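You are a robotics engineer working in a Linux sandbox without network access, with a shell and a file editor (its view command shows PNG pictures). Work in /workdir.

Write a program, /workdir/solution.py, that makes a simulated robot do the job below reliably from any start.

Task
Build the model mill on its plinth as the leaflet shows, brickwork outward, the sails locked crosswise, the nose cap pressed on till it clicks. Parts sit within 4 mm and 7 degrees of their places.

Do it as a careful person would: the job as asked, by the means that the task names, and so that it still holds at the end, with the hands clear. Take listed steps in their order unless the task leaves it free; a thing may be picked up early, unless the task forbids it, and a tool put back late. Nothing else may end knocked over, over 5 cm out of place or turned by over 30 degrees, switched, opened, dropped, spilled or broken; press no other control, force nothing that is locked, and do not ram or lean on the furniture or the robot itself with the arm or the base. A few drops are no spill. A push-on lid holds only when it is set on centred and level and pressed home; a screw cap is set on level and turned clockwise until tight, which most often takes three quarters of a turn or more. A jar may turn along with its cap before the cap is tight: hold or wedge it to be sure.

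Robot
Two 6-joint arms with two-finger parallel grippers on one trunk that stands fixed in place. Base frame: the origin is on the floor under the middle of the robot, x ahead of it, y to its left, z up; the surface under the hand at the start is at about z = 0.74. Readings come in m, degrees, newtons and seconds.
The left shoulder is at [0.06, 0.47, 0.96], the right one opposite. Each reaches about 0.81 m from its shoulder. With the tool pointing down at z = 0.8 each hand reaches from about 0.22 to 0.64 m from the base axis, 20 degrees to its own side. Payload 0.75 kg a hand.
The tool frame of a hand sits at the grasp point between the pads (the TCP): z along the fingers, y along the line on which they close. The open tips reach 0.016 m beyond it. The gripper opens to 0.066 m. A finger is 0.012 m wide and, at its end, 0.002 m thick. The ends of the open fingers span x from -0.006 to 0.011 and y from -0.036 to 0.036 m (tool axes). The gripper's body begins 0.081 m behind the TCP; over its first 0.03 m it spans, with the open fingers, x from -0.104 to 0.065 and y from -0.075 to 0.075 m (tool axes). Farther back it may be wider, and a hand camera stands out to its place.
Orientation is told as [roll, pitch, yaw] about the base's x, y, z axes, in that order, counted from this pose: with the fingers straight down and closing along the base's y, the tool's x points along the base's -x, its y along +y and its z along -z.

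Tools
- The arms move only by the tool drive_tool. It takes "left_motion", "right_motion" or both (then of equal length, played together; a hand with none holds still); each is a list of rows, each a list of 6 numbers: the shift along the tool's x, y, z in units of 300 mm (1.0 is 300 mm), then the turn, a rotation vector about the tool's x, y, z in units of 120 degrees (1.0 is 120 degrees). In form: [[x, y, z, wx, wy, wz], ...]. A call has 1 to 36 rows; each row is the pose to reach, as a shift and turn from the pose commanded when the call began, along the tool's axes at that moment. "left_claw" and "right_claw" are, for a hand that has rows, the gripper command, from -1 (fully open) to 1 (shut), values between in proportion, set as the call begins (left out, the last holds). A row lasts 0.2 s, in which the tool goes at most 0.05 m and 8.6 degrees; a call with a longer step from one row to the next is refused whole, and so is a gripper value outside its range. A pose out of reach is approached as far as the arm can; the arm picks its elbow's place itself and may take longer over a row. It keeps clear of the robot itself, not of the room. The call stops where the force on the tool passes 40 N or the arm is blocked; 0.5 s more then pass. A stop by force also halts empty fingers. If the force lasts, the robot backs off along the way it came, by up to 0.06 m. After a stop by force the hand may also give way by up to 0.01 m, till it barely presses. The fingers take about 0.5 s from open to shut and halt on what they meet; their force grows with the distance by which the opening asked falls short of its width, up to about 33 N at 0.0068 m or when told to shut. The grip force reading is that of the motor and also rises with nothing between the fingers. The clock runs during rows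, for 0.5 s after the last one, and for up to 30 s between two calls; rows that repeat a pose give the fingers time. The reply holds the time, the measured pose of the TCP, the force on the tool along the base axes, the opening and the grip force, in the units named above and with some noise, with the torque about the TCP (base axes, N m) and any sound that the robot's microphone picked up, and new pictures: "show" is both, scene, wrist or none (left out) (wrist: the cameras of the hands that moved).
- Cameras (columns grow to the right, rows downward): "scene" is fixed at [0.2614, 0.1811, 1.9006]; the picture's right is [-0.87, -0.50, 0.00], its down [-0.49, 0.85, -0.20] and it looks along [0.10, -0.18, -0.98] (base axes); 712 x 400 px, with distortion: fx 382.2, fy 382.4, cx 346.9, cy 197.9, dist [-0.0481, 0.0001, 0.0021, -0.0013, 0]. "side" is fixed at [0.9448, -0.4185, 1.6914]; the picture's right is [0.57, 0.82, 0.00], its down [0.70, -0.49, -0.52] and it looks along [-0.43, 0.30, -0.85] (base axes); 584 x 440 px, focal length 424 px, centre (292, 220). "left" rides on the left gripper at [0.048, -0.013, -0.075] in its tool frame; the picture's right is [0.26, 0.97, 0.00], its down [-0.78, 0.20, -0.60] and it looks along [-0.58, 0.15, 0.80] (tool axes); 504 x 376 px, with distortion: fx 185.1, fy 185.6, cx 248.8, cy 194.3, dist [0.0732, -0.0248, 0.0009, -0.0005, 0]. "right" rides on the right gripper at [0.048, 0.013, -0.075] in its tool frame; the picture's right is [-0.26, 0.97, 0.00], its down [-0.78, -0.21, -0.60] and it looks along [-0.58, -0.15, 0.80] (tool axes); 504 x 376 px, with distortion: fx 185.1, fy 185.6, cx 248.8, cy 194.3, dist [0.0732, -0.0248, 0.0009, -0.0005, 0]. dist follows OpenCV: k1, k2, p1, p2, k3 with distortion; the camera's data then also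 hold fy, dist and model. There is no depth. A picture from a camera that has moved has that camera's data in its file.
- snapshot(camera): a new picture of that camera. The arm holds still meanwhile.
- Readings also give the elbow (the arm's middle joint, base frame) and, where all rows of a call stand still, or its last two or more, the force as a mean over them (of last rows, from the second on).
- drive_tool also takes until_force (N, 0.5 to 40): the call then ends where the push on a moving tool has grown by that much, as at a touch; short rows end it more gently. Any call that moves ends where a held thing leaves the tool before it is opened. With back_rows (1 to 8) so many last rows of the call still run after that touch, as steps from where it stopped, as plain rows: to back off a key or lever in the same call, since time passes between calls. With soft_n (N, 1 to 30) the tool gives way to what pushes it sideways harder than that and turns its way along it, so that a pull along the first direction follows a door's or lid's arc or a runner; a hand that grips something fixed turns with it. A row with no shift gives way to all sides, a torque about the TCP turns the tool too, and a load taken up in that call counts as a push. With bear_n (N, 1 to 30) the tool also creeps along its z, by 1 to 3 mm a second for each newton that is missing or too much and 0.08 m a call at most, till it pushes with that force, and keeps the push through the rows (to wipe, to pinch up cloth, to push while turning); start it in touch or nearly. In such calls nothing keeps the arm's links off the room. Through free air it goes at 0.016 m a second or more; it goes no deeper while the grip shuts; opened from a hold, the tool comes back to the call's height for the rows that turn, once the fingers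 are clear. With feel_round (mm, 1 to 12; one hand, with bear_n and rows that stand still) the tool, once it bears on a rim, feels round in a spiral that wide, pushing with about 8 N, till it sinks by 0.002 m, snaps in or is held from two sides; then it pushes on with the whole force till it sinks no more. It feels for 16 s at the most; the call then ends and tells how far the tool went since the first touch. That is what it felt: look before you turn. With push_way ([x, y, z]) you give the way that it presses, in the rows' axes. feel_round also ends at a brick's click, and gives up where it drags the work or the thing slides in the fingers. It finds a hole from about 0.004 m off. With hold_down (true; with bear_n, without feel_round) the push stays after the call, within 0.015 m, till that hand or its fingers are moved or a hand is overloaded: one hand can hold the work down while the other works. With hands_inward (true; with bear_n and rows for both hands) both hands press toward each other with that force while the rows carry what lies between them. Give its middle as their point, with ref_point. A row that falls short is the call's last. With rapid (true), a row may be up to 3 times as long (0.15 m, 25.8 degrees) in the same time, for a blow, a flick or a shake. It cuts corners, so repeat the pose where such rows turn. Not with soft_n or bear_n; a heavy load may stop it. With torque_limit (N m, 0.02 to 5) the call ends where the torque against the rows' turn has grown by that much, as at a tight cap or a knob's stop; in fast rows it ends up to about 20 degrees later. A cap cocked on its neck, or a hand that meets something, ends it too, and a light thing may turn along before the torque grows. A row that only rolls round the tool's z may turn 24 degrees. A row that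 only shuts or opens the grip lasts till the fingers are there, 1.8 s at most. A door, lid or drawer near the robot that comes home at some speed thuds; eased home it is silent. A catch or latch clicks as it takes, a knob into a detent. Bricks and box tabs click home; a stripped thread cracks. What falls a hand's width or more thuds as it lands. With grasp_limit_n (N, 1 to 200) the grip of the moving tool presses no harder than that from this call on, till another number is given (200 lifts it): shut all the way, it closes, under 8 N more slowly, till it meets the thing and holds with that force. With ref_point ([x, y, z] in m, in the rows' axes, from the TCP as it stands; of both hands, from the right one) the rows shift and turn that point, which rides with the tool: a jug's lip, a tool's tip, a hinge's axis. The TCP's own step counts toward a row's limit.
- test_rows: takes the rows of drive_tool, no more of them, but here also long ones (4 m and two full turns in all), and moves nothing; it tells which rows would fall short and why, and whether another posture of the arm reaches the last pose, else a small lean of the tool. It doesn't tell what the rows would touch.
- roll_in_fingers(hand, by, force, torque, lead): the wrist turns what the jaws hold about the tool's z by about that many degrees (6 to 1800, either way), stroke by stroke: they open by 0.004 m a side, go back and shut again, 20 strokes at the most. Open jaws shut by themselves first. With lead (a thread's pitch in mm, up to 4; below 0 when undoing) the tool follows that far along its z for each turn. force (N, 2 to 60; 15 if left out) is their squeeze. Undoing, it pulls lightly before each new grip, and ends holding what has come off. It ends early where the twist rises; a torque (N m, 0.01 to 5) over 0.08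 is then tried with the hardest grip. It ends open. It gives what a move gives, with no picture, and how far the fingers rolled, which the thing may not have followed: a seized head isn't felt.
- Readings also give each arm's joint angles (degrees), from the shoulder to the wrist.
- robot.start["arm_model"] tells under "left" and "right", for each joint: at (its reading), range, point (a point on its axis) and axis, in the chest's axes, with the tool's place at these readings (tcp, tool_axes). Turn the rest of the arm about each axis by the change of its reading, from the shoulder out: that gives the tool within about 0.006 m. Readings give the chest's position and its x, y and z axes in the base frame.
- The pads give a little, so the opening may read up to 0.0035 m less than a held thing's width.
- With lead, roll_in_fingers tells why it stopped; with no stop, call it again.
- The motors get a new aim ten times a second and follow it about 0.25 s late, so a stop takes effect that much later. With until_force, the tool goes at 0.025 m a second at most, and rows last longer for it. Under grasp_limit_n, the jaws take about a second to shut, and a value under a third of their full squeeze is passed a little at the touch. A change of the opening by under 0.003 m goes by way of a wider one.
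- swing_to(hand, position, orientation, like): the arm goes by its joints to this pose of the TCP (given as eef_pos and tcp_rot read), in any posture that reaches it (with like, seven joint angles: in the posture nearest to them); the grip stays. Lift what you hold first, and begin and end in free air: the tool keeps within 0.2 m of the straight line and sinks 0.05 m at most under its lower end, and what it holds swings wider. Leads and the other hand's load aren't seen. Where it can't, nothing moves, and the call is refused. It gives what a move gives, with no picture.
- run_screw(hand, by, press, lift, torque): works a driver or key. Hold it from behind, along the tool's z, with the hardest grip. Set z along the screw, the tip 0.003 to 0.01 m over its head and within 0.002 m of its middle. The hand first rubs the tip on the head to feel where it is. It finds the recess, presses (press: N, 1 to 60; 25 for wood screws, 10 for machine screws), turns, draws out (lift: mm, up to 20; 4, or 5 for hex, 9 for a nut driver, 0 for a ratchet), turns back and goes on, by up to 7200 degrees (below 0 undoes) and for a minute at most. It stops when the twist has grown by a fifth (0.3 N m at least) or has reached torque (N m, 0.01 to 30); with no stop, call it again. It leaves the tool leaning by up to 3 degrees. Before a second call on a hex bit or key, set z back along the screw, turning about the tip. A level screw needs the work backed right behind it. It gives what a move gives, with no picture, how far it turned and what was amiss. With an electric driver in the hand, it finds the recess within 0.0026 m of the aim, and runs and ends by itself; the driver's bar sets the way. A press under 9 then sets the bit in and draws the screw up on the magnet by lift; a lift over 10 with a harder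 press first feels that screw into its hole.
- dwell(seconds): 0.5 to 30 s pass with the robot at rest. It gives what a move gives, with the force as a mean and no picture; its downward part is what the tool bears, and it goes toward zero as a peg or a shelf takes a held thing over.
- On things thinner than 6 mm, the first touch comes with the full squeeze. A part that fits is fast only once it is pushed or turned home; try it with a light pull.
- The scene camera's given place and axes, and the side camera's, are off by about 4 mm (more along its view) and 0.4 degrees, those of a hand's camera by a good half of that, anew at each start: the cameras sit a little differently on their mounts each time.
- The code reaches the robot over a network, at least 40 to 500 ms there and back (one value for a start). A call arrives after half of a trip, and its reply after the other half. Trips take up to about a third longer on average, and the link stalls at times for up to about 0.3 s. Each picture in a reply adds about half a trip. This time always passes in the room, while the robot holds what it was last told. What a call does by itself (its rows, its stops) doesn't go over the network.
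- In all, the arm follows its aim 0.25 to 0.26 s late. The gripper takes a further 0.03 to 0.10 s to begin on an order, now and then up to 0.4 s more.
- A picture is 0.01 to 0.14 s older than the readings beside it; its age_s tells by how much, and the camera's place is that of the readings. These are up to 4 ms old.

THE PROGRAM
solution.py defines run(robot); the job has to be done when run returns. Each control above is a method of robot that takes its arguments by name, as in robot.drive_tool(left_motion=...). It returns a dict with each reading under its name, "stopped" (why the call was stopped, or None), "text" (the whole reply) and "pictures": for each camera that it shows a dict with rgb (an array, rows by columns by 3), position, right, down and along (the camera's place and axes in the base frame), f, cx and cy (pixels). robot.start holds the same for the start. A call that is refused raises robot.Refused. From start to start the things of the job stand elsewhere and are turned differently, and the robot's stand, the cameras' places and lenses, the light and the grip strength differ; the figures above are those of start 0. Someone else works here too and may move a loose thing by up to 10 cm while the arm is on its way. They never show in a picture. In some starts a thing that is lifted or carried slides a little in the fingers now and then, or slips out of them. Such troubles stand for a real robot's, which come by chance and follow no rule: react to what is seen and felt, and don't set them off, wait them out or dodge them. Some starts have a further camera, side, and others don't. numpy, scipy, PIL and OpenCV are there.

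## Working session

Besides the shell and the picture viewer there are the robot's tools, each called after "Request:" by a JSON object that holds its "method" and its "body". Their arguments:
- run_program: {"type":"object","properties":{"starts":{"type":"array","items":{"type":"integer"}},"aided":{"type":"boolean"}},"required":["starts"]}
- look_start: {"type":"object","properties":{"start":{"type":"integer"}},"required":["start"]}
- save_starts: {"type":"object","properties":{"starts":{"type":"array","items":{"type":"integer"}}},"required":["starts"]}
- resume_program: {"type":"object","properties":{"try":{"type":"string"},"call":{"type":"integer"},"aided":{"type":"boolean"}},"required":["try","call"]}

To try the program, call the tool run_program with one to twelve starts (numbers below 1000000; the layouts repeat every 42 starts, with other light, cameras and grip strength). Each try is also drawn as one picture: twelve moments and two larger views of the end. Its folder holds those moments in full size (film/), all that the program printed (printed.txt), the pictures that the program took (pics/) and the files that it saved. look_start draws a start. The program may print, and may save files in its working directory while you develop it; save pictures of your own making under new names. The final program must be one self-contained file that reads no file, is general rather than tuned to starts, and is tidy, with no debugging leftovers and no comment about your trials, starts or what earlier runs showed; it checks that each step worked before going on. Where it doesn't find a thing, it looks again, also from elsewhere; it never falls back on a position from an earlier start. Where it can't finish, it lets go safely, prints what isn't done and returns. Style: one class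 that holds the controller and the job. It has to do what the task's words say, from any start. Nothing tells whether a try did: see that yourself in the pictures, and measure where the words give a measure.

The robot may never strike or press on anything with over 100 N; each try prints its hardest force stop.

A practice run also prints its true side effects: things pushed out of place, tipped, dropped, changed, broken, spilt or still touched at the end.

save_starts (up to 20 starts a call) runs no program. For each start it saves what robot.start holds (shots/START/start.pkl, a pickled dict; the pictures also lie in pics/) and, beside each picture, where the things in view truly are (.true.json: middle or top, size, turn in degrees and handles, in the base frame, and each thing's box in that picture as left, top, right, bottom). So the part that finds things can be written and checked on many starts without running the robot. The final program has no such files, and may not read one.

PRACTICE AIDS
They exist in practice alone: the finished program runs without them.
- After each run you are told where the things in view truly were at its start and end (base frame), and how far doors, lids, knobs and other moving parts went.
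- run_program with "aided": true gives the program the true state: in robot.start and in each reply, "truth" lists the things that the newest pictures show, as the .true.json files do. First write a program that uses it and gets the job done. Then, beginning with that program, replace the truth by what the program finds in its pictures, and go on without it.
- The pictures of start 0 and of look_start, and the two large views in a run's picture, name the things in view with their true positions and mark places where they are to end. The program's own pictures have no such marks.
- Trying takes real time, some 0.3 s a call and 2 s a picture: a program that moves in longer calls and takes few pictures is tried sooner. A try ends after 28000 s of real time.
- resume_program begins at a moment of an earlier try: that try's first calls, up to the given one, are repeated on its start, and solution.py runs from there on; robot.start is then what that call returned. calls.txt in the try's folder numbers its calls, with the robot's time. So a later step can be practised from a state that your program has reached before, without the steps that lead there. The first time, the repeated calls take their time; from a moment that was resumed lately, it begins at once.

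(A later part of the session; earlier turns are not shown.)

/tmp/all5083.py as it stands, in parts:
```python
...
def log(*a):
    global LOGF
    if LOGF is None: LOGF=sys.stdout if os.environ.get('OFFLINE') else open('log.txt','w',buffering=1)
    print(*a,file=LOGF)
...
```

```bash
cd /workdir; cat src/i_job.py src/z_end.py; cat mk.py; cat dev/exp_half.py; cat dev/devcls.py; cat dev/lg.sh
```

```text
    # ------------------------------------------------------------ handling

    def relabel(self, thing, likeness):
        """Takes a like-looking turn of the thing for its pose."""
        self.redefine(thing, thing.value @ likeness, adjoint(inverse(likeness)) @ self.rates(thing))

    def make_room(self, arm, tools):
        """Sends the other arm home if it is near where this one is to work; gives the balls of that space."""
        other = self.other(arm)
        space = self.arm_balls(arm, self.postures(arm, np.array(tools)), WIDEST, self.load_balls(arm)).reshape(-1, 4)
        if not least_gap(self.arm_balls(other, other.joints, other.gap), space) > 20 * MM:
            self.go_home(other)
        return space

    def inspect(self, thing):
        """Looks at a loose part from two sides and works out anew how it lies."""
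        spot, views, seen_from = self.middle(thing), [], np.zeros(3)
        distances = np.array([0.06, 0.1, 0.15]) + thing.model.radius
        for arm in sorted(self.arms * 2, key=lambda arm: np.linalg.norm(arm.shoulder - spot)):
            if len(views) < 2 and self.face(arm, spot, distances, lambda ways: 8 * (ways[:, 2] - 0.75) ** 2 + 6 * (ways @ seen_from) ** 2):
                views.append(self.look(arm.camera))
                seen_from = unit(views[-1].pose[:3, 3] - spot)
        if views:
            score, frame = max(self.judge(thing, thing.value, spread(2, 4), views), self.identify(thing, spot, views), key=lambda choice: choice[0])
            self.inspected = score, views, thing.value  # DEV
            if score < SURE - 0.05:
                thing.known = False
                thing.false_spots.append(spot)
                raise Trouble(f"the {thing.name} is not where it was seen")
            self.put(thing, frame, spread(1.5, 2))
            self.study_again(views, thing)

    def take(self, arm, thing, grasp):
        """Closes the hand on a thing that lies, or that the other hand holds."""
        tool, arm.width, slant = grasp
        giver, way_out = thing.holder, self.way_out(thing)

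        def goal(back):
            return self.where(thing) @ tool @ pose(-Z * back)

        if not giver:
            self.make_room(arm, [goal(0), goal(STANDOFF)])
        self.set_gap(arm, opening(arm.width))
        self.travel(arm, self.postures(arm, goal(STANDOFF)))
        arm.way_back, planned = arm.tool, goal(0)
        for back, within in ((STANDOFF / 2, 2 * MM), (0, 2 * MM), (0, 1.2 * MM)):
            score = self.look(arm.camera, thing).scores.get(thing, 1)
            if back and score < SURE - 0.05 or apart(planned, goal(0))[0] > 8 * MM:
                thing.doubts += 1
                raise Trouble(f"the {thing.name} is not where the hand is")
            self.settle(arm, goal(back), within)
        self.set_gap(arm, 0)
        self.gripped = arm.gap  # DEV
        if not max(arm.width - 5 * MM, EMPTY_GAP) < arm.gap < arm.width + 8 * MM:
            thing.doubts += 1
            raise Trouble(f"the fingers missed the {thing.name}")
        self.hand_to(thing, arm)
        arm.way_back = None
        if giver:
            self.let_go(giver)
        else:
            self.glide(arm, shifted(arm.tool, way_out), 6 * MM)
        self.take_stock(arm, slant)

    def take_stock(self, arm, slant):
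        """Finds how the thing sits in the fingers, which centre it and may have turned it square."""
        thing, view = arm.load, self.snapshot(arm.camera)
        self.unsettle(thing, spread(1.2, np.array([2 + abs(slant) / DEG / 4, 3, 2])) / SLIDING)
        if slant:
            squared = pose(PINCH - Z * arm.width * abs(np.sin(slant)) / 2)
            guesses = [squared @ pose(turn=X * slant * share) @ inverse(squared) @ thing.value for share in (0, 0.5, 1)]
            thing.value = max(guesses, key=lambda guess: self.judge(thing, arm.tool @ guess, spread(1.5, 3), [view])[0])
        self.study(view, thing)

    def let_go(self, arm):
        """Eases off, opens the fingers and draws the hand back."""
        self.follow(arm, [arm.joints])
        if arm.load:
            self.hand_to(arm.load, None)
        arm.way_back = arm.tool @ pose(-Z * STANDOFF)
        self.back_off(arm)

    def back_off(self, arm):
        if not arm.load:
            self.set_gap(arm, opening(arm.width))
        goal, arm.way_back = arm.way_back, None
        self.glide(arm, goal, 8 * MM)

    def change_grasp(self, thing, frame, taking):
        """Hands the thing over at the given pose, or else lays it down there."""
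        arm = thing.holder
        goal = frame @ inverse(thing.value)
        self.go_home(self.other(arm))
        self.travel(arm, self.postures(arm, goal if taking else shifted(goal, Z * LIFT)))
        self.look(arm.camera, thing)
        if taking:
            self.take(self.other(arm), thing, taking)
        else:
            arm.way_back = arm.tool
            self.glide(arm, frame @ inverse(thing.value), 6 * MM)
            self.let_go(arm)
            self.put(thing, self.come_to_rest(thing, frame), spread(3, 5))

    def in_holder(self, thing):
        return any(np.linalg.norm(carry(self.mat.value @ holder, thing.model.centre) - self.middle(thing)) < 5 * MM for holder in thing.holders)

    def loose_parts(self, step):
        return [thing for thing in self.parts if thing.model is step.model and thing not in self.built.values()]

    def pick_up(self, step, parking=False):
        things = self.loose_parts(step)
        if not any(thing.known for thing in things):
            self.search(things[0])
        things = [thing for thing in things if thing.known]
        for thing in things:
            if thing.doubts or not self.in_holder(thing):
                self.inspect(thing)
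        thing, arm, grasp = self.choose_pick(step, things, parking)
        self.take(arm, thing, grasp)
        return thing

    def fetch(self, step):
        """Gets the step's part into a hand that can seat it."""
        for _ in range(8):
            thing = self.arms[0].load or self.arms[1].load or self.pick_up(step)
            arm = thing.holder
            costs = self.seating_costs(arm, step, thing, inverse(thing.value)[None], arm.width)
            change = self.choose_change(step, thing) if costs.min() > PASSING + 2 else (np.inf,)
            if change[0] + 1 < costs.min():
                self.change_grasp(thing, *change[1:])
            elif np.isfinite(costs.min()):
                self.relabel(thing, inverse(step.model.likenesses[costs.argmin()]))
                return thing
        raise Trouble(f"the {step.name} cannot be seated as it is held")

    def park(self, thing):
        """Lays a held part down where it can be had when its turn comes."""
        step = self.steps[self.parts.index(thing)]
        with self.with_mill_before(step):
            _, frame, _ = self.choose_change(step, thing, parking=True)
        if frame is None:
            raise Trouble(f"there is no room for the {thing.name}")
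        self.change_grasp(thing, frame, None)

    def look_ahead(self, step):
        """Checks on the loose parts that the pictures cast doubt on, and moves those that the mill would hem in."""
        for arm in self.arms:
            if arm.load and arm.load.model is step.model:
                return
            if arm.load:
                self.park(arm.load)
        for later, thing in zip(self.steps, self.parts):
            if thing.known and thing not in self.built.values() and thing.doubts > 2:
                with contextlib.suppress(Trouble):
                    self.inspect(thing)
                if not thing.known:
                    self.search(thing)
            if thing.known and thing.moves_left and self.steps.index(later) > self.steps.index(step):
                if not self.gets_hemmed_in(later, thing):
                    thing.moves_left = 0
                elif self.cheapest_pick([thing], self.costs_to_go(later, thing, 3, parking=True))[1]:
                    thing.moves_left -= 1
                    self.park(self.pick_up(later, parking=True))

    # ------------------------------------------------------------ the job

    def misfit(self, step, thing):
        """The twist from the seat to the part; a turn about the shaft does not count."""
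        seat, frame = self.seat(step), self.where(thing)
        if step.base == "head" and self.on_shaft(step):
            frame = pose(frame[:3, 3], turn_onto(seat[:3, 2], frame[:3, 2]) @ seat[:3, :3])
        return twist_between(seat, frame)

    def on_shaft(self, step):
        return self.seat(step)[2, 2] < 0.5

    def seating(self, step, thing, height, aside=(0, 0)):
        """The tool's pose that holds the part so far before its seat."""
        return self.seat(step) @ pose(np.r_[aside, height]) @ inverse(thing.value)

    def watch(self, step, thing, arms):
        """Looks at the part and at what it is to sit on, either of which may have been nudged."""
        for part in self.built.values():
            self.unsettle(part, spread(0.2, 0.2))
        self.unsettle(thing, spread(0.5, 1.2))
        return [self.look(arm.camera, self.built[step.base], thing) for arm in arms]

    def pass_gate(self, step, thing, gate, arms):
        """Lines the part up and tries it lightly, again and again until it goes in."""
        arm, seat = thing.holder, self.seat(step)
        rates = seat[:3, :3].T @ arm.tool[:3, :3] @ tool_rates(joint_frames(0, arm.joints))[:3]
        yielding = rates * GIVE @ rates[2]
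        skid = np.clip(yielding[:2] / yielding[2], -0.4, 0.4)
        for attempt in range(14):
            aside = self.random.normal(0, 0.08 * MM * attempt, 2) - 1.5 * MM * skid
            if attempt % 3 == 0 or self.on_shaft(step):
                self.settle(arm, self.seating(step, thing, gate + 4 * MM, aside), 2 * MM)
                self.watch(step, thing, arms)
            self.settle(arm, self.seating(step, thing, gate + 2.5 * MM, aside), 0.7 * MM, seat[:3, 2])
            self.report("lined", step, thing)  # DEV
            for depth in (5 * MM, 7.5 * MM):
                self.glide(arm, self.seating(step, thing, gate - depth, aside), 3 * MM)
                self.report("pushed", step, thing)  # DEV
                if self.on_shaft(step):
                    self.watch(step, thing, arms[-1:])
                    self.report("saw", step, thing)  # DEV
                sunk = gate - self.misfit(step, thing)[2]
                if sunk > 3.5 * MM:
                    return
                if sunk < 1.0 * MM:
                    break
        raise Trouble(f"the {step.name} does not go in")

    def press_home(self, step, thing, arms):
        """Pushes the part on, a little harder each time, until it is seen to be home or, if it clicks, heard."""
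        arm, clicks = thing.holder, step is self.steps[-1]
        for depth in (3, 5, 8, 12, 16, 21, 27) if clicks else (2.5, 4, 6):
            reply = self.glide(arm, self.seating(step, thing, -depth * MM), 3 * MM)
            self.report(f"home {depth}", step, thing)  # DEV
            self.follow(arm, [arm.joints])
            self.watch(step, thing, arms[-1:])
            self.report("seen", step, thing)  # DEV
            if "click" in reply["text"] if clicks else self.misfit(step, thing)[2] < 2 * MM:
                return

    def fit(self, step, thing):
        """Seats a held part while the other hand's camera looks on from the side."""
        arm, watcher, gates = thing.holder, self.other(thing.holder), thing.model.gates
        hover, home = (self.seating(step, thing, height) for height in (gates[0] + HOVER, 0))
        space = self.make_room(arm, [hover, home, home @ pose(-Z * STANDOFF)])
        self.travel(arm, self.postures(arm, hover))
        arm.way_back, across = arm.tool, arm.tool[:3, 1]
        self.set_gap(watcher, WIDEST)
        watching = self.face(watcher, carry(self.seat(step), Z * gates[0]), np.array([0.07, 0.1, 0.15]) + thing.model.radius,
                             lambda ways: 8 * (ways[:, 2] - 0.4) ** 2 - 3 * np.abs(ways @ across), space)
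        arms = [arm] + [watcher] * watching
        self.watch(step, thing, arms)
        for gate in gates:
            self.pass_gate(step, thing, gate, arms)
        self.press_home(step, thing, arms)
        self.let_go(arm)
        self.unsettle(thing, spread(1, 1))
        seen = max(view.scores.get(thing, 0) for view in self.watch(step, thing, arms)) > SURE
        self.report("left", step, thing)  # DEV
        if not seen or np.linalg.norm((self.misfit(step, thing) / spread(3, 5)).reshape(2, 3), axis=1).max() > 1:
            raise Trouble(f"the {step.name} does not sit in its place")
        self.built[step.name] = thing

    def recover(self, trouble):
        """Draws the hands back from whatever they were at, an empty one first."""
        print(f"Trying again, as {trouble}.")
        for arm in sorted(self.arms, key=lambda arm: bool(arm.load)):
            with contextlib.suppress(Trouble):
                if arm.way_back is not None:
                    self.back_off(arm)

    def attempt(self, action, tries):
        for _ in range(tries):
            try:
                action()
                return True
            except (Trouble, self.robot.Refused) as trouble:
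                self.recover(trouble)
        return False

    def add(self, step):
        self.look_ahead(step)
        self.fit(step, self.fetch(step))

    def build(self):
        if self.attempt(self.survey, 3):
            for step in self.steps:
                if not self.attempt(lambda: self.add(step), 10):
                    break
        for arm in self.arms:
            self.attempt(lambda: self.go_home(arm), 3)


def run(robot):
    MillBuilder(robot).build()
import sys,glob
def source(final=False):
    P=[open(f).read().strip('\n') for f in sorted(glob.glob('/workdir/src/*.py'))]
    s=''.join(('\n\n' if p.startswith(' ') else '\n\n\n')*(i>0)+p for i,p in enumerate(P))+'\n'
    return ''.join(l for l in s.splitlines(True) if not(final and '# DEV' in l))
if __name__=='__main__':
    a=sys.argv[1:]
    s=source(not a)+''.join(open(f'/workdir/dev/{n}.py').read() for n in (['harness']+a if a else []))
    open('/workdir/solution.py','w').write(s);compile(s,'s','exec');print(len(s.splitlines()),'lines')
def run(robot):
    b=Dev(Rec(robot));n=int(os.getcwd().split('start')[-1]);t0=time.time()
    if n in (1,5,8,4,6):
        b.steps[5].seat=place(z=54.8);S=[b.steps[5]]+b.steps[10:]
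    else:S=b.steps[:10]
    def go():
        b.survey()
        for st in S:
            if b.robot.t>1900 or st.base not in b.built:break
            if not b.attempt(lambda:b.add(st),3):
                for a in b.arms:
                    if a.load:b.park(a.load)
    guarded(b,go)
def short(t): return ''.join(w[:4] for w in t.name.replace('window ','').split())
def vec(v): return '['+' '.join(f'{x:.1f}' for x in v)+']'
class Dev(MillBuilder):
    def say(s,*a): log(f'[{s.robot.n} t{s.robot.t:.0f} c{time.process_time():.0f}]',*a)
    def study(s,v,*f,**k):
        v=super().study(v,*f,**k);s.say('  look',v.camera.name[0],' '.join(f'{short(t)}:{x:.2f}'.replace('0.','.') for t,x in v.scores.items() if t in f or x<SURE or t is s.mat))
        if not os.environ.get('OFFLINE') and (f or not hasattr(v,'saved')):
            v.saved=1;os.makedirs('ov',exist_ok=True);cv2.imwrite(f'ov/{v.n:04d}.jpg',overlay(s,v,2,set(v.scores)|set(f)))
        return v
    def snapshot(s,c):
        v=super().snapshot(c);v.n=s.robot.n;return v
    def note(s,r): s.last=r;super().note(r)
    def report(s,w,step,t):
        a=t.holder;s.say(' ',w,vec(mmdeg(s.misfit(step,t))),*(['F',vec(s.last[a.name+'_wrist_force']),f'gap {a.gap*1e3:.1f}'] if a else []),*(['base',vec(mmdeg(twist_between(s.base0,s.built[step.base].value)))] if w[0]=='s' or w=='left' else []))
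    def fit(s,step,t):
        s.base0=s.built[step.base].value;save_state(s,f'state{s.robot.n:04d}.pkl');s.say(' fit',step.name,t.holder.name,vec(s.postures(t.holder,s.seating(step,t,0))/DEG));super().fit(step,t);s.say('DONE',step.name)
    def inspect(s,t):
        try:super().inspect(t)
        finally:
            if hasattr(s,'inspected'):s.say(' inspect',t.name,f'{s.inspected[0]:.2f}',vec(mmdeg(twist_between(s.inspected[2],t.value))),'at',s.spot(t));del s.inspected
    def spot(s,t): return vec(carry(inverse(s.mat.value),s.middle(t))*1e3)+' up '+vec(s.where(t)[2,:3])
    def take(s,arm,t,g):
        s.say(' take',arm.name,t.name,f'cost {s.plan_cost[0]:.1f} w {g[1]*1e3:.0f} slant {g[2]/DEG:.0f} at',vec(carry(g[0],PINCH)*1e3),'dir',vec(g[0][:3,2]))
        try:super().take(arm,t,g)
        finally:s.say(' took gap',f'{getattr(s,"gripped",0)*1e3:.1f} {arm.gap*1e3:.1f}',vec(mmdeg(twist_between(g[0]@pose(PINCH),inverse(t.value)@pose(PINCH)))) if t.holder is arm else '')
    def add(s,step):
        s.say('STEP',step.name);save_state(s,f'state{s.robot.n:04d}.pkl');return super().add(step)
    def change_grasp(s,t,f,tk): s.say(' change','pass' if tk else 'lay',vec(carry(inverse(s.mat.value),f[:3,3])*1e3),'up',vec(f[2,:3]));super().change_grasp(t,f,tk)
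    def recover(s,t): s.say('TROUBLE',t,'/'.join(f.name for f in traceback.extract_tb(t.__traceback__)[3:]));super().recover(t)
    def search(s,t):
        s.say(' search',t.name);save_state(s,f'state{s.robot.n:04d}.pkl');super().search(t);s.say(' found',f'{t.score:.2f}',s.spot(t))
    def survey(s):
        super().survey();s.say('SURVEY',' '.join(f'{short(t)}:{t.score:.2f}'+'?'*(not t.known) for t in s.parts if t.score<.7))
def guarded(b,f):
    try:f()
    except Exception:log(traceback.format_exc());print('EXC',traceback.format_exc()[-300:])
    b.say('END',len(b.built)-1,list(b.built)[-1],resource.getrusage(0).ru_maxrss//1024)
# lg.sh run from to [regex-to-drop]
d=/workdir/runs/${1/_/_start}; awk -v a=${2:-0} -v b=${3:-99999} '{if(match($0,/^\[[0-9]+/))n=substr($0,2,RLENGTH-1)+0; if(n>=a&&n<=b)print}' $d/log.txt | grep -Ev "${4:-NOTHING}" | sed -E 's/^\[([0-9]+) t[0-9]+ c[0-9]+\] +/\1 /; s/ mat:\.[5-9][0-9]//; s/-0\.0/0/g; s/\.0\b//g; s/([ [-])0\./\1./g' | cut -c1-170
```

```bash
cd /workdir; cat dev/harness.py; cat dev/off.py; cat ed.py; cat dev/show.py; cat dev/calls.py; cat tmp/fake.py; cat tmp/fk.sh
```

```text
import pickle,time,os,sys,gzip,resource,traceback
np.set_printoptions(precision=2,suppress=True,linewidth=170)
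cv2.setNumThreads(1)
LOGF=None
def log(*a):
    global LOGF
    if LOGF is None: LOGF=sys.stdout if os.environ.get('OFFLINE') else open('log.txt','w',buffering=1)
    print(*a,file=LOGF)
def mmdeg(t): return (t/spread(1,1)).round(1)
class Rec:
    def __init__(s,r):
        s.r=r;s.start=r.start;s.Refused=r.Refused;s.n=0;s.t=0;s.truth={};s.f=open('calls.pkl','wb');s.save('start',{},r.start)
    def save(s,k,kw,r):
        if isinstance(r,dict):
            s.t=r.get('time',s.t);r=dict(r);r['pictures']={c:{**p,'rgb':cv2.imencode('.png',np.asarray(p['rgb'],np.uint8),[cv2.IMWRITE_PNG_COMPRESSION,1])[1]} for c,p in (r.get('pictures') or {}).items()}
            for l in r.get('text','').split('\n'):
                if any(w in l for w in('sound','click','thud','heard')): log('   SOUND',s.n,l)
        pickle.dump((k,kw,r),s.f);s.f.flush()
    def __getattr__(s,k):
        def call(**kw):
            try:r=getattr(s.r,k)(**kw)
            except s.Refused as e:s.save(k,kw,str(e));log('REFUSED',k,e);raise
            s.n+=1;s.save(k,kw,r);return r
        return call
def load_calls(d):
    L=[];f=open(d+'/calls.pkl','rb')
    while True:
        try:L.append(pickle.load(f))
        except Exception:return L
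def unpack(r): return {**r,'pictures':{c:{**p,'rgb':cv2.imdecode(p['rgb'],1)} for c,p in r['pictures'].items()}}
class Diverged(BaseException):pass
class Replay:
    class Refused(Exception):pass
    def __init__(s,d,n=0):
        s.L=[c for c in load_calls(d)];s.start=unpack(s.L[0][2]);s.n=n;s.t=0
        s.i=[i for i,c in enumerate(s.L) if isinstance(c[2],dict)][n]
    def __getattr__(s,k):
        def call(**kw):
            s.i+=1
            if s.i>=len(s.L):raise Diverged('end')
            k0,kw0,r=s.L[s.i]
            if k0!=k or kw0.get('camera')!=kw.get('camera'):raise Diverged(f'call {s.n+1}: {k} {kw.get("camera")} vs {k0} {kw0.get("camera")}')
            if isinstance(r,str):raise s.Refused(r)
            s.n+=1;s.t=r.get('time',s.t);return unpack(r)
        return call
class Pk(pickle.Pickler):
    def persistent_id(s,o):
        if o is Record:return 'Record'
        if isinstance(o,Record) and id(o) in s.models:return s.models[id(o)]
def model_table(b):
    T={t.name:t.model for t in(b.mat,b.plinth,b.leaflet)};T.update({s.name:s.model for s in b.steps});T.update(f0=b.fingers[0],f1=b.fingers[1]);return T
def save_state(b,fn,**more):
    with open(fn,'wb') as f:
        p=Pk(f,2);p.models={id(m):n for n,m in model_table(b).items()};p.dump({**{k:v for k,v in vars(b).items() if k not in('robot','steps','views')},**more})
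def load_state(b,fn):
    T=model_table(b);T['Record']=Record;u=pickle.Unpickler(open(fn,'rb'));u.persistent_load=lambda k:T[k];vars(b).update(u.load())
def slim(v): return Record(**{**vars(v),'image':None,'distances':None,'tints':{}})
def overlay(b,v,sc=2,only=None,crop=None):
    o=cv2.resize((255*(v.rgb[...,::-1]/255)**.75).astype(np.uint8),None,fx=sc,fy=sc,interpolation=cv2.INTER_CUBIC)
    for t in b.things() if only is None else only:
        _,f,bl=b.sight(v,b.where(t),t);e=visible_edges(v,t.model,f,bl,2000)
        for p,ol in zip(e.pixels,e.outline):cv2.circle(o,tuple(np.rint(((p+.5)*sc-.5)*16).astype(int).tolist()),12,(255,0,255) if ol else (255,255,0),-1,cv2.LINE_AA,4)
    if crop is not None:
        c=project(v,carry(inverse(v.pose),crop[0]));w,h=crop[1:];x,y=np.clip(c-[w,h],0,v.size-[2*w,2*h]);o=o[int(y*sc):int(y*sc)+int(2*h*sc),int(x*sc):int(x*sc)+int(2*w*sc)]
    return o
def montage(I,cols,out):
    h=max(i.shape[0] for i in I);w=max(i.shape[1] for i in I);O=np.zeros((h*((len(I)+cols-1)//cols),w*cols,3),np.uint8)
    for k,i in enumerate(I):O[k//cols*h:k//cols*h+i.shape[0],k%cols*w:k%cols*w+i.shape[1]]=i
    cv2.imwrite(out,O)
def short(t): return ''.join(w[:4] for w in t.name.replace('window ','').split())
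import os,sys
os.environ['OFFLINE']='1';os.environ['OMP_NUM_THREADS']='1';os.environ['OPENBLAS_NUM_THREADS']='1'
sys.path.insert(0,'/workdir');import mk
_fn=f'/tmp/all{os.getpid()}.py';_s=mk.source()+open('/workdir/dev/harness.py').read();open(_fn,'w').write(_s);exec(compile(_s,_fn,'exec'))
def use(n): exec(compile(open(f'/workdir/dev/{n}.py').read(),f'/workdir/dev/{n}.py','exec'),globals());return globals()
def free_survey(cls,d,upto=999):
    b=cls(Replay(d));R=b.robot;done=set();b.views=[]
    while R.i+1<len(R.L) and R.n<upto:
        k,kw,r=R.L[R.i+1]
        if k!='snapshot':b.note(getattr(R,k)());continue
        c=[c for c in b.cameras+[a.camera for a in b.arms] if c.name==kw['camera']][0]
        if c.holder and c not in done:done.add(c);b.calibrate_camera(c.holder)
        elif not b.mat.known:b.find_mat();b.find_leaflet([b.look(c) for c in b.cameras])
        else:b.views.append(b.look(c))
    return b
def _hook(t,e,tb):
    for f in traceback.extract_tb(tb)[-4:]:print(' ',f.name,f.lineno,f.line[:150])
    print(t.__name__,e)
sys.excepthook=_hook
import glob
def sub(a,b,f=None):
    F=[g for g in ([f] if f else sorted(glob.glob('/workdir/src/*.py'))) if a in open(g).read()]
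    assert len(F)==1,(F,a)
    s=open(F[0]).read();assert s.count(a)==1,(s.count(a),a);open(F[0],'w').write(s.replace(a,b))
def method(name,new):
    import re
    for g in glob.glob('/workdir/src/*.py'):
        s=open(g).read();m=re.search(r'^( *)(@staticmethod\n *)?def '+name+r'\(.*\n(\1 .*\n|\n(?=\n*\1 ))*',s,re.M)
        if m:open(g,'w').write(s[:m.start()]+new.strip('\n')+'\n'+s[m.end():] if new.strip() else s[:m.start()]+s[m.end():].lstrip('\n'));return
    raise KeyError(name)
# show.py run n[:x,y,w,h,scale][o] ...   raw pictures (o: overlay) of call numbers
import sys,pickle,cv2,numpy as np,glob
d=glob.glob('/workdir/runs/'+sys.argv[1].replace('_','_start'))[0];f=open(d+'/calls.pkl','rb');L=[]
while 1:
    try:c=pickle.load(f)
    except Exception:break
    if isinstance(c[2],dict):L.append(c)
n0=L[0][1].get('n',0)
I=[]
for a in sys.argv[2:]:
    o=a.endswith('o');a=a.rstrip('o');n,*c=a.split(':');n=int(n)
    im=cv2.imread(f'{d}/ov/{n:04d}.jpg') if o else (255*(cv2.imdecode(list(L[n-n0][2]['pictures'].values())[0]['rgb'],1)[...,::-1]/255)**.8).astype(np.uint8);k=2 if o else 1
    x,y,w,h,s=map(float,c[0].split(',')) if c else (0,0,im.shape[1]/k,im.shape[0]/k,1)
    im=cv2.resize(im[int(y*k):int((y+h)*k),int(x*k):int((x+w)*k)],None,fx=s/k,fy=s/k,interpolation=cv2.INTER_CUBIC if s>k else cv2.INTER_AREA);cv2.putText(im,str(n),(3,14),0,.5,(0,255,255),1);I.append(im)
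h=max(i.shape[0] for i in I);w=max(i.shape[1] for i in I);cols=min(len(I),max(1,1520//w));O=np.zeros((h*-(-len(I)//cols),w*cols,3),np.uint8)
for k,i in enumerate(I):O[k//cols*h:k//cols*h+i.shape[0],k%cols*w:k%cols*w+i.shape[1]]=i
cv2.imwrite('/workdir/tmp/a.png',O)
# calls.py run from to : motion calls with readings
import sys,pickle,numpy as np
f=open('/workdir/runs/'+sys.argv[1].replace('_','_start')+'/calls.pkl','rb');n=-1;a,b=map(int,sys.argv[2:4])
while 1:
    try:k,kw,r=pickle.load(f)
    except Exception:break
    if not isinstance(r,dict):continue
    n+=1
    if a<=n<=b:
        if k=='snapshot':print(n,'snap',kw['camera']);continue
        h='left' if 'left_motion' in kw or kw.get('hand')=='left' else 'right';j=r[h+'_joint angles']
        print(n,k[:5],h[0],len(kw.get(h+'_motion',[])),f't{r["time"]:.0f}',' '.join(f'{x*1e3:.1f}' for x in r[h+'_eef_pos']),'J',*(j[:2]+j[3:]),'F',*r[h+'_wrist_force'],f'g{r[h+"_finger_gap"]*1e3:.1f}',(r['stopped'] or '')[:17])
import sys;sys.path.insert(0,'/workdir/dev');sys.path.insert(0,'/workdir/tmp')
import off
from off import *
from lay import Still
Still.Refused=type('R',(Exception,),{})
class Fake(MillBuilder):
    out=None
    def report(s,*a):pass
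    def follow(s,arm,P,**k):
        if not np.isfinite(P).all():raise Trouble('reach')
        s.note_pose(arm,joint_frames(arm.shoulder,np.array(P[-1]))[-1]);return {'text':'click'}
    def set_gap(s,arm,g): arm.gap=g if g else arm.width-MM
    def regain_aim(s,a):pass
    def snapshot(s,c):return Record(pose=s.where(c),scores={})
    def study(s,v,*f,**k):v.scores={t:.9 for t in f};return v
    def study_again(s,*a):pass
    def judge(s,t,g,*a):s.j=getattr(s,'j',0)+1e-7;return .9+s.j,g
    def identify(s,*a):return 0,None
    def press_home(s,st,t,arms):s.glide(t.holder,s.seating(st,t,0));s.out+=[f'nowatch {short(st)}']*(len(arms)<2)
    def recover(s,t):s.out.append('!'+str(t).replace('the ','')+'<'+'/'.join(f.name for f in traceback.extract_tb(t.__traceback__)[3:])+'>'*('way' in str(t)) if 'way' in str(t) else '!'+str(t)[:8]);sys.stdout=None;super().recover(t);sys.stdout=sys.__stdout__
    def search(s,t):raise Trouble('lost')
    def take(s,arm,t,g):
        if not t.holder and (s.plan_cost[0]>6 or abs(g[2])>.2):s.out.append(f'{short(t)}:{arm.name[0]}{s.plan_cost[0]:.0f}'+(f'sk{g[2]/DEG:.0f}' if g[2] else '')+f'w{g[1]*1e3:.0f}')
        super().take(arm,t,g)
    def change_grasp(s,t,f,tk):s.out.append('PASS' if tk else 'LAY');super().change_grasp(t,f,tk)
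    def park(s,t):s.out.append('PARK');super().park(t)
def make(n):
    b=Fake(Still(0));load_state(b,f'tmp/{n}.pkl');b.out=[]
    for st,t in zip(b.steps,b.parts):t.moves_left=3*(st.base!='plinth' and len(st.holders)<4);t.doubts=0
    for a in b.arms:a.way_back=None;a.width=0;b.follow(a,[a.home])
    return b
if __name__=='__main__':
  for n in sys.argv[1:]:
    b=make(n);t0=time.time()
    for st in b.steps:
        C=[t for t in b.loose_parts(st) if t.known]
        if not C or not b.attempt(lambda:b.add(st),2):
            t=b.arms[0].load or b.arms[1].load
            if t:b.hand_to(t,None);t.known=False
            if not t or t.model is not st.model:t=b.loose_parts(st)[0]
            b.put(t,b.seat(st),spread(0,0));b.built[st.name]=t;b.out+=['FAIL '+short(st)]*bool(C)
    print(n,b.mat.value[:2,3],' '.join(b.out),f'{time.time()-t0:.0f}s',flush=True)
cd /workdir; A=("$@"); H=$(( (${#A[@]}+1)/2 ))
(timeout 570 python3 tmp/fake.py ${A[@]:0:$H} > tmp/o1 2>&1 & timeout 570 python3 tmp/fake.py ${A[@]:$H} > tmp/o2 2>&1; wait); cat tmp/o1 tmp/o2
```

```bash
cd /workdir; for s in 9 3 7 36 31; do echo "== $s"; grep -E "TROUBLE|DONE|SURVEY|END" runs/019_start$s/log.txt | sed -E 's/ c[0-9]+\]/]/' | cut -c1-150; done
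```

```text
== 9
[72 t113] SURVEY widestor:0.66
[113 t197] DONE back window wall
[163 t265] DONE right window wall
[206 t328] TROUBLE the left arm does not reach that far add/fit/fit/pass_gate/settle/glide/follow
[274 t449] DONE door wall
[305 t496] TROUBLE the left arm does not reach that far add/fit/fit/pass_gate/settle/glide/follow
[409 t658] TROUBLE the left arm does not reach that far add/fit/fit/pass_gate/settle/glide/follow
[477 t764] DONE left window wall
[516 t820] DONE doorstep
[560 t883] DONE deck
[596 t933] DONE back railing
[635 t993] DONE left railing
[676 t1045] TROUBLE the right railing does not sit in its place add/fit/fit
[713 t1099] TROUBLE the right railing does not sit in its place add/fit/fit
[725 t1132] TROUBLE no grasp was found for the right railing add/fetch/pick_up/choose_pick
[733 t1168] TROUBLE no grasp was found for the front railing add/fetch/pick_up/choose_pick
[741 t1201] TROUBLE no grasp was found for the front railing add/fetch/pick_up/choose_pick
[749 t1232] TROUBLE no grasp was found for the front railing add/fetch/pick_up/choose_pick
[749 t1232] END 8 left railing 267
== 3
[69 t136] SURVEY 
[122 t257] DONE back window wall
[177 t357] DONE right window wall
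[212 t423] TROUBLE the left arm does not reach that far add/fit/fit/pass_gate/settle/glide/follow
[272 t552] TROUBLE the left arm does not reach that far add/fit/fit/pass_gate/settle/glide/follow
[342 t701] DONE door wall
[379 t769] DONE left window wall
[413 t831] DONE doorstep
[453 t909] DONE deck
[510 t1016] TROUBLE the back railing does not sit in its place add/fit/fit
[514 t1028] TROUBLE the left railing is not where it was seen add/fetch/pick_up/inspect/inspect
[598 t1177] TROUBLE the back railing does not sit in its place add/fit/fit
[603 t1191] TROUBLE the front railing is not where it was seen add/fetch/pick_up/inspect/inspect
[627 t1249] TROUBLE the back railing is not where the hand is add/fetch/change_grasp/change_grasp/take/take
[637 t1270] TROUBLE the back railing is not where the hand is add/fetch/change_grasp/change_grasp/take/take
[639 t1274] END 6 deck 267
== 7
[70 t111] SURVEY leftwall:0.68 door:0.50 widestor:0.64
[87 t164] TROUBLE the fantail left the right hand add/look_ahead/pick_up/take/take/glide/follow/send/check_hold
[287 t429] TROUBLE the back window wall does not go in add/fit/fit/pass_gate
[430 t605] TROUBLE the back window wall does not go in add/fit/fit/pass_gate
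[490 t698] DONE right window wall
[551 t782] DONE door wall
[596 t845] DONE left window wall
[679 t968] DONE doorstep
[720 t1031] DONE deck
[762 t1103] TROUBLE the right arm does not reach that far add/fit/fit/press_home/glide/follow
[763 t1105] TROUBLE the back railing cannot be seated as it is held add/fetch
[763 t1105] TROUBLE the back railing cannot be seated as it is held add/fetch
[763 t1105] END 5 deck 265
== 36
[69 t125] SURVEY leftwall:0.67 door:0.56
[156 t285] DONE back window wall
[206 t377] DONE right window wall
[239 t434] TROUBLE the left arm does not reach that far add/fit/fit/pass_gate/settle/glide/follow
[308 t565] DONE door wall
[381 t685] TROUBLE the left arm was stopped: stopped in row 6 (left hand): the force on the tool passed its limit at 67 N (the readings are from after
[483 t858] DONE left window wall
[489 t872] TROUBLE the doorstep is not where it was seen add/fetch/pick_up/inspect/inspect
[579 t1059] DONE doorstep
[622 t1134] DONE deck
[723 t1292] TROUBLE the back railing does not go in add/fit/fit/pass_gate
[785 t1379] DONE back railing
[803 t1417] TROUBLE the front railing is not where the hand is add/fetch/change_grasp/change_grasp/take/take
[812 t1439] TROUBLE the front railing is not where the hand is add/fetch/change_grasp/change_grasp/take/take
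[821 t1458] TROUBLE the front railing is not where the hand is add/fetch/change_grasp/change_grasp/take/take
[823 t1461] END 7 back railing 283
== 31
[74 t116] SURVEY righwall:0.69 leftwall:0.60 door:0.62
[123 t210] DONE back window wall
[232 t360] TROUBLE the right window wall does not go in add/fit/fit/pass_gate
[285 t422] DONE right window wall
[370 t543] TROUBLE the door wall does not sit in its place add/fit/fit
[374 t551] TROUBLE the door wall is not where it was seen add/fetch/pick_up/inspect/inspect
[438 t1137] TROUBLE the door wall was not found add/fetch/pick_up/search/search
[476 t1218] DONE left window wall
[592 t1381] TROUBLE the doorstep does not go in add/fit/fit/pass_gate
[691 t1504] TROUBLE the doorstep does not go in add/fit/fit/pass_gate
[794 t1662] TROUBLE the doorstep does not go in add/fit/fit/pass_gate
[846 t1749] DONE deck
[907 t1838] DONE back railing
[961 t1921] TROUBLE the right arm does not reach that far add/fit/fit/press_home/glide/follow
[1000 t1988] DONE left railing
[1000 t1988] END 6 left railing 338
```

```bash
cd /workdir; bash dev/lg.sh 019_9 163 310 'look' | head -90
```

```text
163 left [0 -.1 .7 -.1 -.1 -.1] base [-.4 -.3 -.1 -.1 0 -.3]
163 DONE right window wall
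163 STEP door wall
163 take left door wall cost 1.1 w 6 slant 0 at [0 0 41] dir [0 0 -1]
174 took gap 4.8 4.8 [.5 .1 .7 -.1 -.1 -.2]
174 fit door wall left [-54.4 57.7 41.7 -1.9 79.6 32.4]
189 lined [1.3 -.5 52 .2 -.6 -.1] F [4.6 -6.3 1.1] gap 4.8
190 pushed [-1.8 1 44.5 .2 -.1 .1] F [-7.8 10.4 -.8] gap 4.8
191 pushed [-.6 1.7 44 .3 -.1 .1] F [-7.8 11.9 -.6] gap 4.8
195 lined [-2.2 .5 51.7 .1 .2 .1] F [-7 8.7 -2.2] gap 4.8
196 pushed [-1.2 -.1 43.8 0 0 .1] F [1.9 -1.6 -.1] gap 4.8
197 pushed [0 1.1 43.5 .2 -.3 .1] F [5.2 -3.9 4.3] gap 4.8
201 lined [.2 -.5 46.4 -.1 .1 -.2] F [2.6 -4.3 -1.2] gap 4.8
202 pushed [.7 -.1 43.8 .1 -.1 0] F [5.8 -9 1.6] gap 4.8
203 pushed [-.1 -.8 44.3 .1 -.2 0] F [-7.1 9.4 -1.4] gap 4.8
206 TROUBLE the left arm does not reach that far add/fit/fit/pass_gate/settle/glide/follow
207 STEP door wall
207 change pass [-96 -122.7 159.1] up [.6 .8 0]
211 take right door wall cost 1.1 w 6 slant 0 at [0 0 20] dir [0 0 1]
225 took gap 5.1 5.1 [-.3 .3 -1.2 .1 -.4 .2]
225 change pass [-124.1 17.7 162.5] up [-1 0 -.1]
230 take left door wall cost 1.1 w 6 slant 0 at [0 0 41] dir [.3 0 -1]
245 took gap 4.7 4.7 [1.6 0 -1.3 -.5 .2 -.2]
245 fit door wall left [-50.5 45.8 66.1 -13.7 56.2 -138.2]
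257 lined [-.5 -.1 49 -.1 0 -.1] F [-.3 2.1 -1.5] gap 4.7
258 pushed [-.8 .1 41.4 0 0 .2] F [2.5 -2.8 -1.5] gap 4.7
265 lined [-.5 -.1 14.2 .2 0 -.1] F [.8 -1.5 -1.2] gap 4.7
266 pushed [-1.1 -.9 8 .1 0 -.1] F [-3.6 3.8 -1] gap 4.7
267 home 2.5 [1.1 .5 .4 .1 -.2 .1] F [2.2 -1.8 1.4] gap 4.7
269 seen [.3 .3 .6 .1 .2 0] F [1.9 -3.4 -1.5] gap 4.7 base [0 -.1 0 -.1 .1 -.1]
274 left [.2 .2 .6 .3 .2 -.1] base [.1 -.1 0 -.1 .1 0]
274 DONE door wall
274 STEP left window wall
274 take left right window wall cost .5 w 6 slant 0 at [0 0 41] dir [0 0 -1]
284 took gap 5 5 [.5 0 .7 .1 0 .3]
284 fit left window wall left [-49 54.4 48.2 -2 76.7 128.1]
297 lined [-.2 0 49.4 0 .2 .2] F [6.7 -7.7 .3] gap 5
298 pushed [2.5 .9 44.6 0 -.3 -.2] F [-7.4 7.8 -1.5] gap 5
299 pushed [1 1.6 42.9 .2 .1 -.1] F [3.5 -5.4 3.1] gap 5
305 TROUBLE the left arm does not reach that far add/fit/fit/pass_gate/settle/glide/follow
306 STEP left window wall
306 change pass [-122.9 -122.6 154.2] up [.6 -.7 .3]
310 take right right window wall cost .5 w 6 slant 0 at [21 0 20] dir [-.9 0 .5]
```

```bash
cd /workdir; cat > dev/gates.py <<'E'
import sys,re,glob
for d in sys.argv[1:]:
    print('==',d);cur=None
    for l in open('/workdir/runs/'+d.replace('_','_start')+'/log.txt'):
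        m=re.match(r'\[(\d+) t\d+ c\d+\] +(.*)',l)
        if not m:continue
        n,t=m.groups();v=re.findall(r'-?\d+\.\d',t)
        if t.startswith('fit'):
            if cur:print(cur)
            cur=n+' '+t[4:t.index('[')].replace('window ','')+f'e{float(v[2]):.0f}:'
        elif t.startswith('lined'):cur+=f' |({float(v[0]):.0f},{float(v[1]):.0f})'
        elif t.startswith('pushed'):cur+=f' {float(v[2]):.0f}'
        elif t.startswith('left ['):cur+=' L'+t[5:t.index(']')+1]
        elif t.startswith('TROUBLE') and cur:cur+=' !'+t[8:45];print(cur);cur=None
    if cur:print(cur)
E
python3 dev/gates.py 019_9 019_3 019_7 019_36 019_31 | sed -E 's/\([-0-9,]+\)//g; s/-0\.0/0/g; s/([ [-])0\./\1./g'
```

```text
== 019_9
82 back wall left e60: | 42 | 12 | 8 L[-.1 -.2 .5 -.3 .2 0]
129 right wall left e44: | 44 40 | 8 L[.0 -.1 .7 -.1 -.1 -.1]
174 door wall left e42: | 44 44 | 44 44 | 44 44 !the left arm does not reach that far 
245 door wall left e66: | 41 | 8 L[.2 .2 .6 .3 .2 -.1]
284 left wall left e48: | 45 43 !the left arm does not reach that far 
344 left wall left e48: | 47 | 44 43 | 13 | 13 | 12 | 13 | 12 | 12 !the left arm does not reach that far 
448 left wall left e55: | 41 | 7 L[.1 -.2 .8 -.6 -.2 0]
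492 doorstep left e73: | 10 | 8 6 L[.9 -.3 .3 -.1 -.8 .1]
530 deck left e47: | 1 L[2.9 .1 .6 -.2 .0 .3]
570 back railing right e52: | 6 3 L[-.2 .3 .8 .4 .2 .2]
608 left railing right e48: | 3 L[0 .2 .8 -.1 .0 0]
648 right railing right e58: | 8 6 | 7 5 L[-14.1 6.0 -11.8 -21.5 .7 -18.2] !the right railing does not sit in its
691 right railing right e73: | 5 L[8.5 -28.2 -21.3 -10.4 -47.2 -9.5] !the right railing does not sit in its
== 019_3
81 back wall left e58: | 46 41 | 12 | 10 7 L[.2 -.1 .6 -.2 .0 .2]
143 right wall left e63: | 43 | 9 6 L[0 -.3 .7 -.1 -.2 .2]
188 door wall left e44: | 48 | 47 | 46 !the left arm does not reach that far 
247 door wall left e46: | 46 | 45 42 !the left arm does not reach that far 
309 door wall left e63: | 42 | 6 L[-.3 -.3 .5 -.3 .1 .1]
352 left wall left e66: | 42 | 7 L[-.5 -.2 .7 -.4 .1 .1]
393 doorstep left e69: | 8 4 L[1.2 .3 .3 .3 .5 .5]
428 deck left e51: | 3 L[0 .5 .7 .0 .3 .1]
465 back railing right e52: | 8 | 9 | 8 | 9 | 8 7 | 9 | 9 | 5 L[-.6 -2.0 -.2 -.4 -.2 .7] !the back railing does not sit in its 
525 back railing right e46: | 9 | 10 | 10 | 9 | 10 | 8 | 7 6 | 7 6 | 8 | 8 | 9 | 6 4 L[.8 -29.2 -11.4 -49.1 -41.9 43.4] !the back railing does not sit in its 
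== 019_7
124 back wall right e39: | 49 | 49 | 48 | 49 | 48 | 48 | 49 | 48 | 48 | 49 | 49 | 49 | 42 | 10 10 | 10 10 | 11 11 | 10 10 | 14 | 12 | 9 11 | 15 | 12 | 13 | 13 | 13 | 12 | 12 !the back window wall does not go in a
288 back wall right e45: | 48 | 48 | 48 | 48 | 48 | 48 | 46 | 48 | 48 | 44 40 | 10 10 | 11 10 | 13 | 11 | 12 | 10 10 | 13 | 9 10 | 15 | 12 | 13 | 14 | 14 | 13 !the back window wall does not go in a
453 right wall left e36: | 37 | 10 8 L[.2 -.2 .6 .2 .0 .1]
504 door wall left e42: | 47 | 47 | 48 | 42 | 8 L[.4 -.7 1.0 -.4 .2 .0]
566 left wall left e52: | 44 | 8 L[.0 -.4 .7 -.8 0 -.1]
633 doorstep left e54: | 11 | 11 | 11 | 11 | 11 | 8 6 L[1.3 .0 .3 0 -1.0 .3]
695 deck left e48: | 1 L[1.0 .2 .7 -.1 .1 -.1]
732 back railing right e38: | 8 8 | 8 | 6 5 !the right arm does not reach that far
== 019_36
79 back wall left e57: | 47 | 46 | 46 | 47 | 46 | 46 | 47 | 47 | 46 | 42 | 11 8 L[.0 -.1 .6 -.2 0 .1]
171 right wall left e64: | 42 | 10 6 L[.2 -.3 .7 -.1 -.2 .3]
216 door wall left e48: | 46 41 !the left arm does not reach that far 
276 door wall left e49: | 41 | 12 | 7 L[.1 .1 .7 .2 .1 0]
319 left wall left e50: | 45 43 | 24 | 24 | 23 | 24 | 22 | 22 !the left arm was stopped: stopped in 
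425 left wall left e80: | 47 | 48 | 46 | 47 | 47 | 46 | 43 | 10 6 L[.6 .1 .8 0 0 .4] !the doorstep is not where it was seen
536 doorstep left e82: | 12 | 12 | 11 | 11 | 11 | 9 7 L[.9 .2 .1 -.4 -.9 .2]
599 deck left e52: | 2 L[-.6 -.2 .6 0 -.1 0]
634 back railing right e51: | 9 | 9 | 6 6 | 9 | 9 | 6 7 | 8 | 8 | 8 | 9 | 8 | 8 | 10 | 8 !the back railing does not go in add/f
724 back railing right e48: | 8 7 | 10 | 9 | 9 | 8 | 9 | 8 10 | 8 8 | 5 L[-.4 .0 .3 2.6 .4 -1.1] !the front railing is not where the ha
== 019_31
85 back wall left e42: | 42 | 9 6 L[-.6 .4 1.0 -.2 .1 0]
134 right wall left e35: | 47 | 42 | 12 | 12 | 12 | 11 | 12 | 12 | 12 | 12 | 11 | 12 | 11 | 11 | 11 | 12 !the right window wall does not go in 
233 right wall left e39: | 48 | 47 | 46 | 44 39 | 6 L[.2 0 .8 .1 -.2 -.1]
297 door wall left e44: | 45 43 | 27 | 27 | 27 | 21 | 12 | 12 | 5 L[1.2 -10.9 -5.2 -1.3 .3 -.4] !the door wall does not sit in its pla
449 left wall left e50: | 43 | 7 L[.2 -.4 .6 -.3 .3 -.1]
492 doorstep left e64: | 17 | 17 | 17 | 17 | 17 | 17 | 17 | 17 | 17 | 17 | 17 | 17 | 17 | 17 !the doorstep does not go in add/fit/f
593 doorstep left e67: | 17 | 16 | 16 | 17 | 16 | 16 | 15 | 14 | 10 9 | 11 | 11 | 11 | 11 | 11 !the doorstep does not go in add/fit/f
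721 doorstep right e67: | 11 | 12 | 11 | 11 | 12 | 12 | 11 | 11 | 12 | 12 | 12 | 12 | 11 | 12 !the doorstep does not go in add/fit/f
822 deck left e50: | 2 L[1.1 .3 .7 0 -.1 0]
856 back railing right e43: | 7 6 | 9 | 8 8 | 8 8 | 8 | 7 2 L[.1 -.2 .6 .1 .3 -.7]
918 left railing right e31: | 8 | 8 8 | 8 6 | 6 7 | 6 3 !the right arm does not reach that far
980 left railing left e66: | 5 L[-.2 0 .9 -.1 .2 -.4]
```

```bash
cd /workdir; python3 dev/gates.py 019_1 019_5 019_8 019_4 019_6 | sed -E 's/\([-0-9,]+\)//g; s/-0\.0/0/g; s/([ [-])0\./\1./g' | grep -v sail | cut -c1-150
```

```text
== 019_1
85 deck left e48: | 2 L[.3 -1.1 .3 .2 -.1 .0]
137 wide storey left e49: | 12 L[.6 -.1 .3 -.3 -.6 .4]
176 medium storey right e49: | 13 L[-.2 .0 .2 -.5 -.3 -.7]
222 narrow storey left e57: | 13 L[-.3 .2 .1 -.1 .2 .3]
267 head right e54: | 13 L[.4 .2 -.1 -.1 -.1 -.2]
298 fantail right e48: | 2 L[.6 -.6 .6 -.3 -.9 1.1]
332 roof left e58: | 11 | 8 L[-.3 -.3 -.1 .1 -.2 .1]
387 ring right e83: | 53 | 54 | 55 | 54 49 L[-.3 0 .9 .3 -.7 0]
645 nose cap right e83: | 6 L[-1.5 -44.5 -24.4 60.3 15.8 .0] !the nose cap does not sit in its plac
720 nose cap right e82: | 4 L[-2.4 -4.9 -18.2 .1 -4.6 .0] !the nose cap does not sit in its plac
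== 019_5
86 deck left e46: | 1 L[.4 -2.4 .2 -.3 .0 .0] !the wide storey is not where it was s
145 wide storey left e45: | 13 L[.1 .1 .2 .1 -.1 .1]
180 medium storey right e46: | 18 | 18 | 18 | 18 | 18 | 17 16 | 18 | 18 | 17 10 L[0 .4 .1 -.3 .0 -.3]
262 narrow storey left e50: | 14 L[.1 -.2 -.1 -.2 -.1 -.2]
303 head right e48: | 14 L[.1 -.3 .1 -.4 0 -.4]
341 fantail right e46: | 8 6 L[-2.0 -.6 5.7 -2.0 -23.3 .4] !the fantail does not sit in its place
390 fantail left e42: | 10 | 8 2 L[.3 .0 .5 -.7 .2 -.3]
439 roof left e61: | 12 | 12 | 12 | 6 L[-.2 -.2 -.1 .2 -.3 .0]
489 ring left e83: | 52 50 L[0 -.4 .9 -.9 -1.5 0]
853 nose cap right e114: | 6 L[1.4 1.7 -25.7 -.3 .5 0] !the nose cap does not sit in its plac
== 019_8
86 deck left e46: | 2 L[.1 -.7 .3 -.1 -.1 .1]
120 wide storey left e48: | 12 L[.2 -.2 .3 .1 .1 0]
163 medium storey right e52: | 10 L[-.3 -.2 .2 -.4 -.8 -.9]
199 narrow storey left e50: | 13 L[.1 -.3 .0 -.2 .0 .2]
240 head right e54: | 13 L[.3 .1 -.1 -.3 .2 -.6]
277 fantail right e51: | 8 2 L[.2 .0 0 .1 .2 .4]
313 roof left e56: | 5 L[.1 -.1 -.1 .3 -.1 .1] !the left arm was stopped: stopped in 
357 ring left e82: | 52 50 | 53 | 52 48 L[9.8 -22.0 8.4 -6.6 -6.0 .0] !the ring does not sit in its place ad
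== 019_4
== 019_6
86 deck left e51: | 2 L[1.4 -.6 .1 .0 -.1 .1]
125 wide storey left e51: | 12 L[-.3 -.5 .2 -.6 -.1 .4]
159 medium storey left e45: | 12 L[-.2 .1 .0 .5 -.3 -.1]
195 narrow storey left e59: | 14 L[0 .1 .3 .4 .1 .2]
229 head right e63: | 11 L[-.3 .3 -.2 -.1 .3 -.1] !the right arm was stopped: stopped in
```

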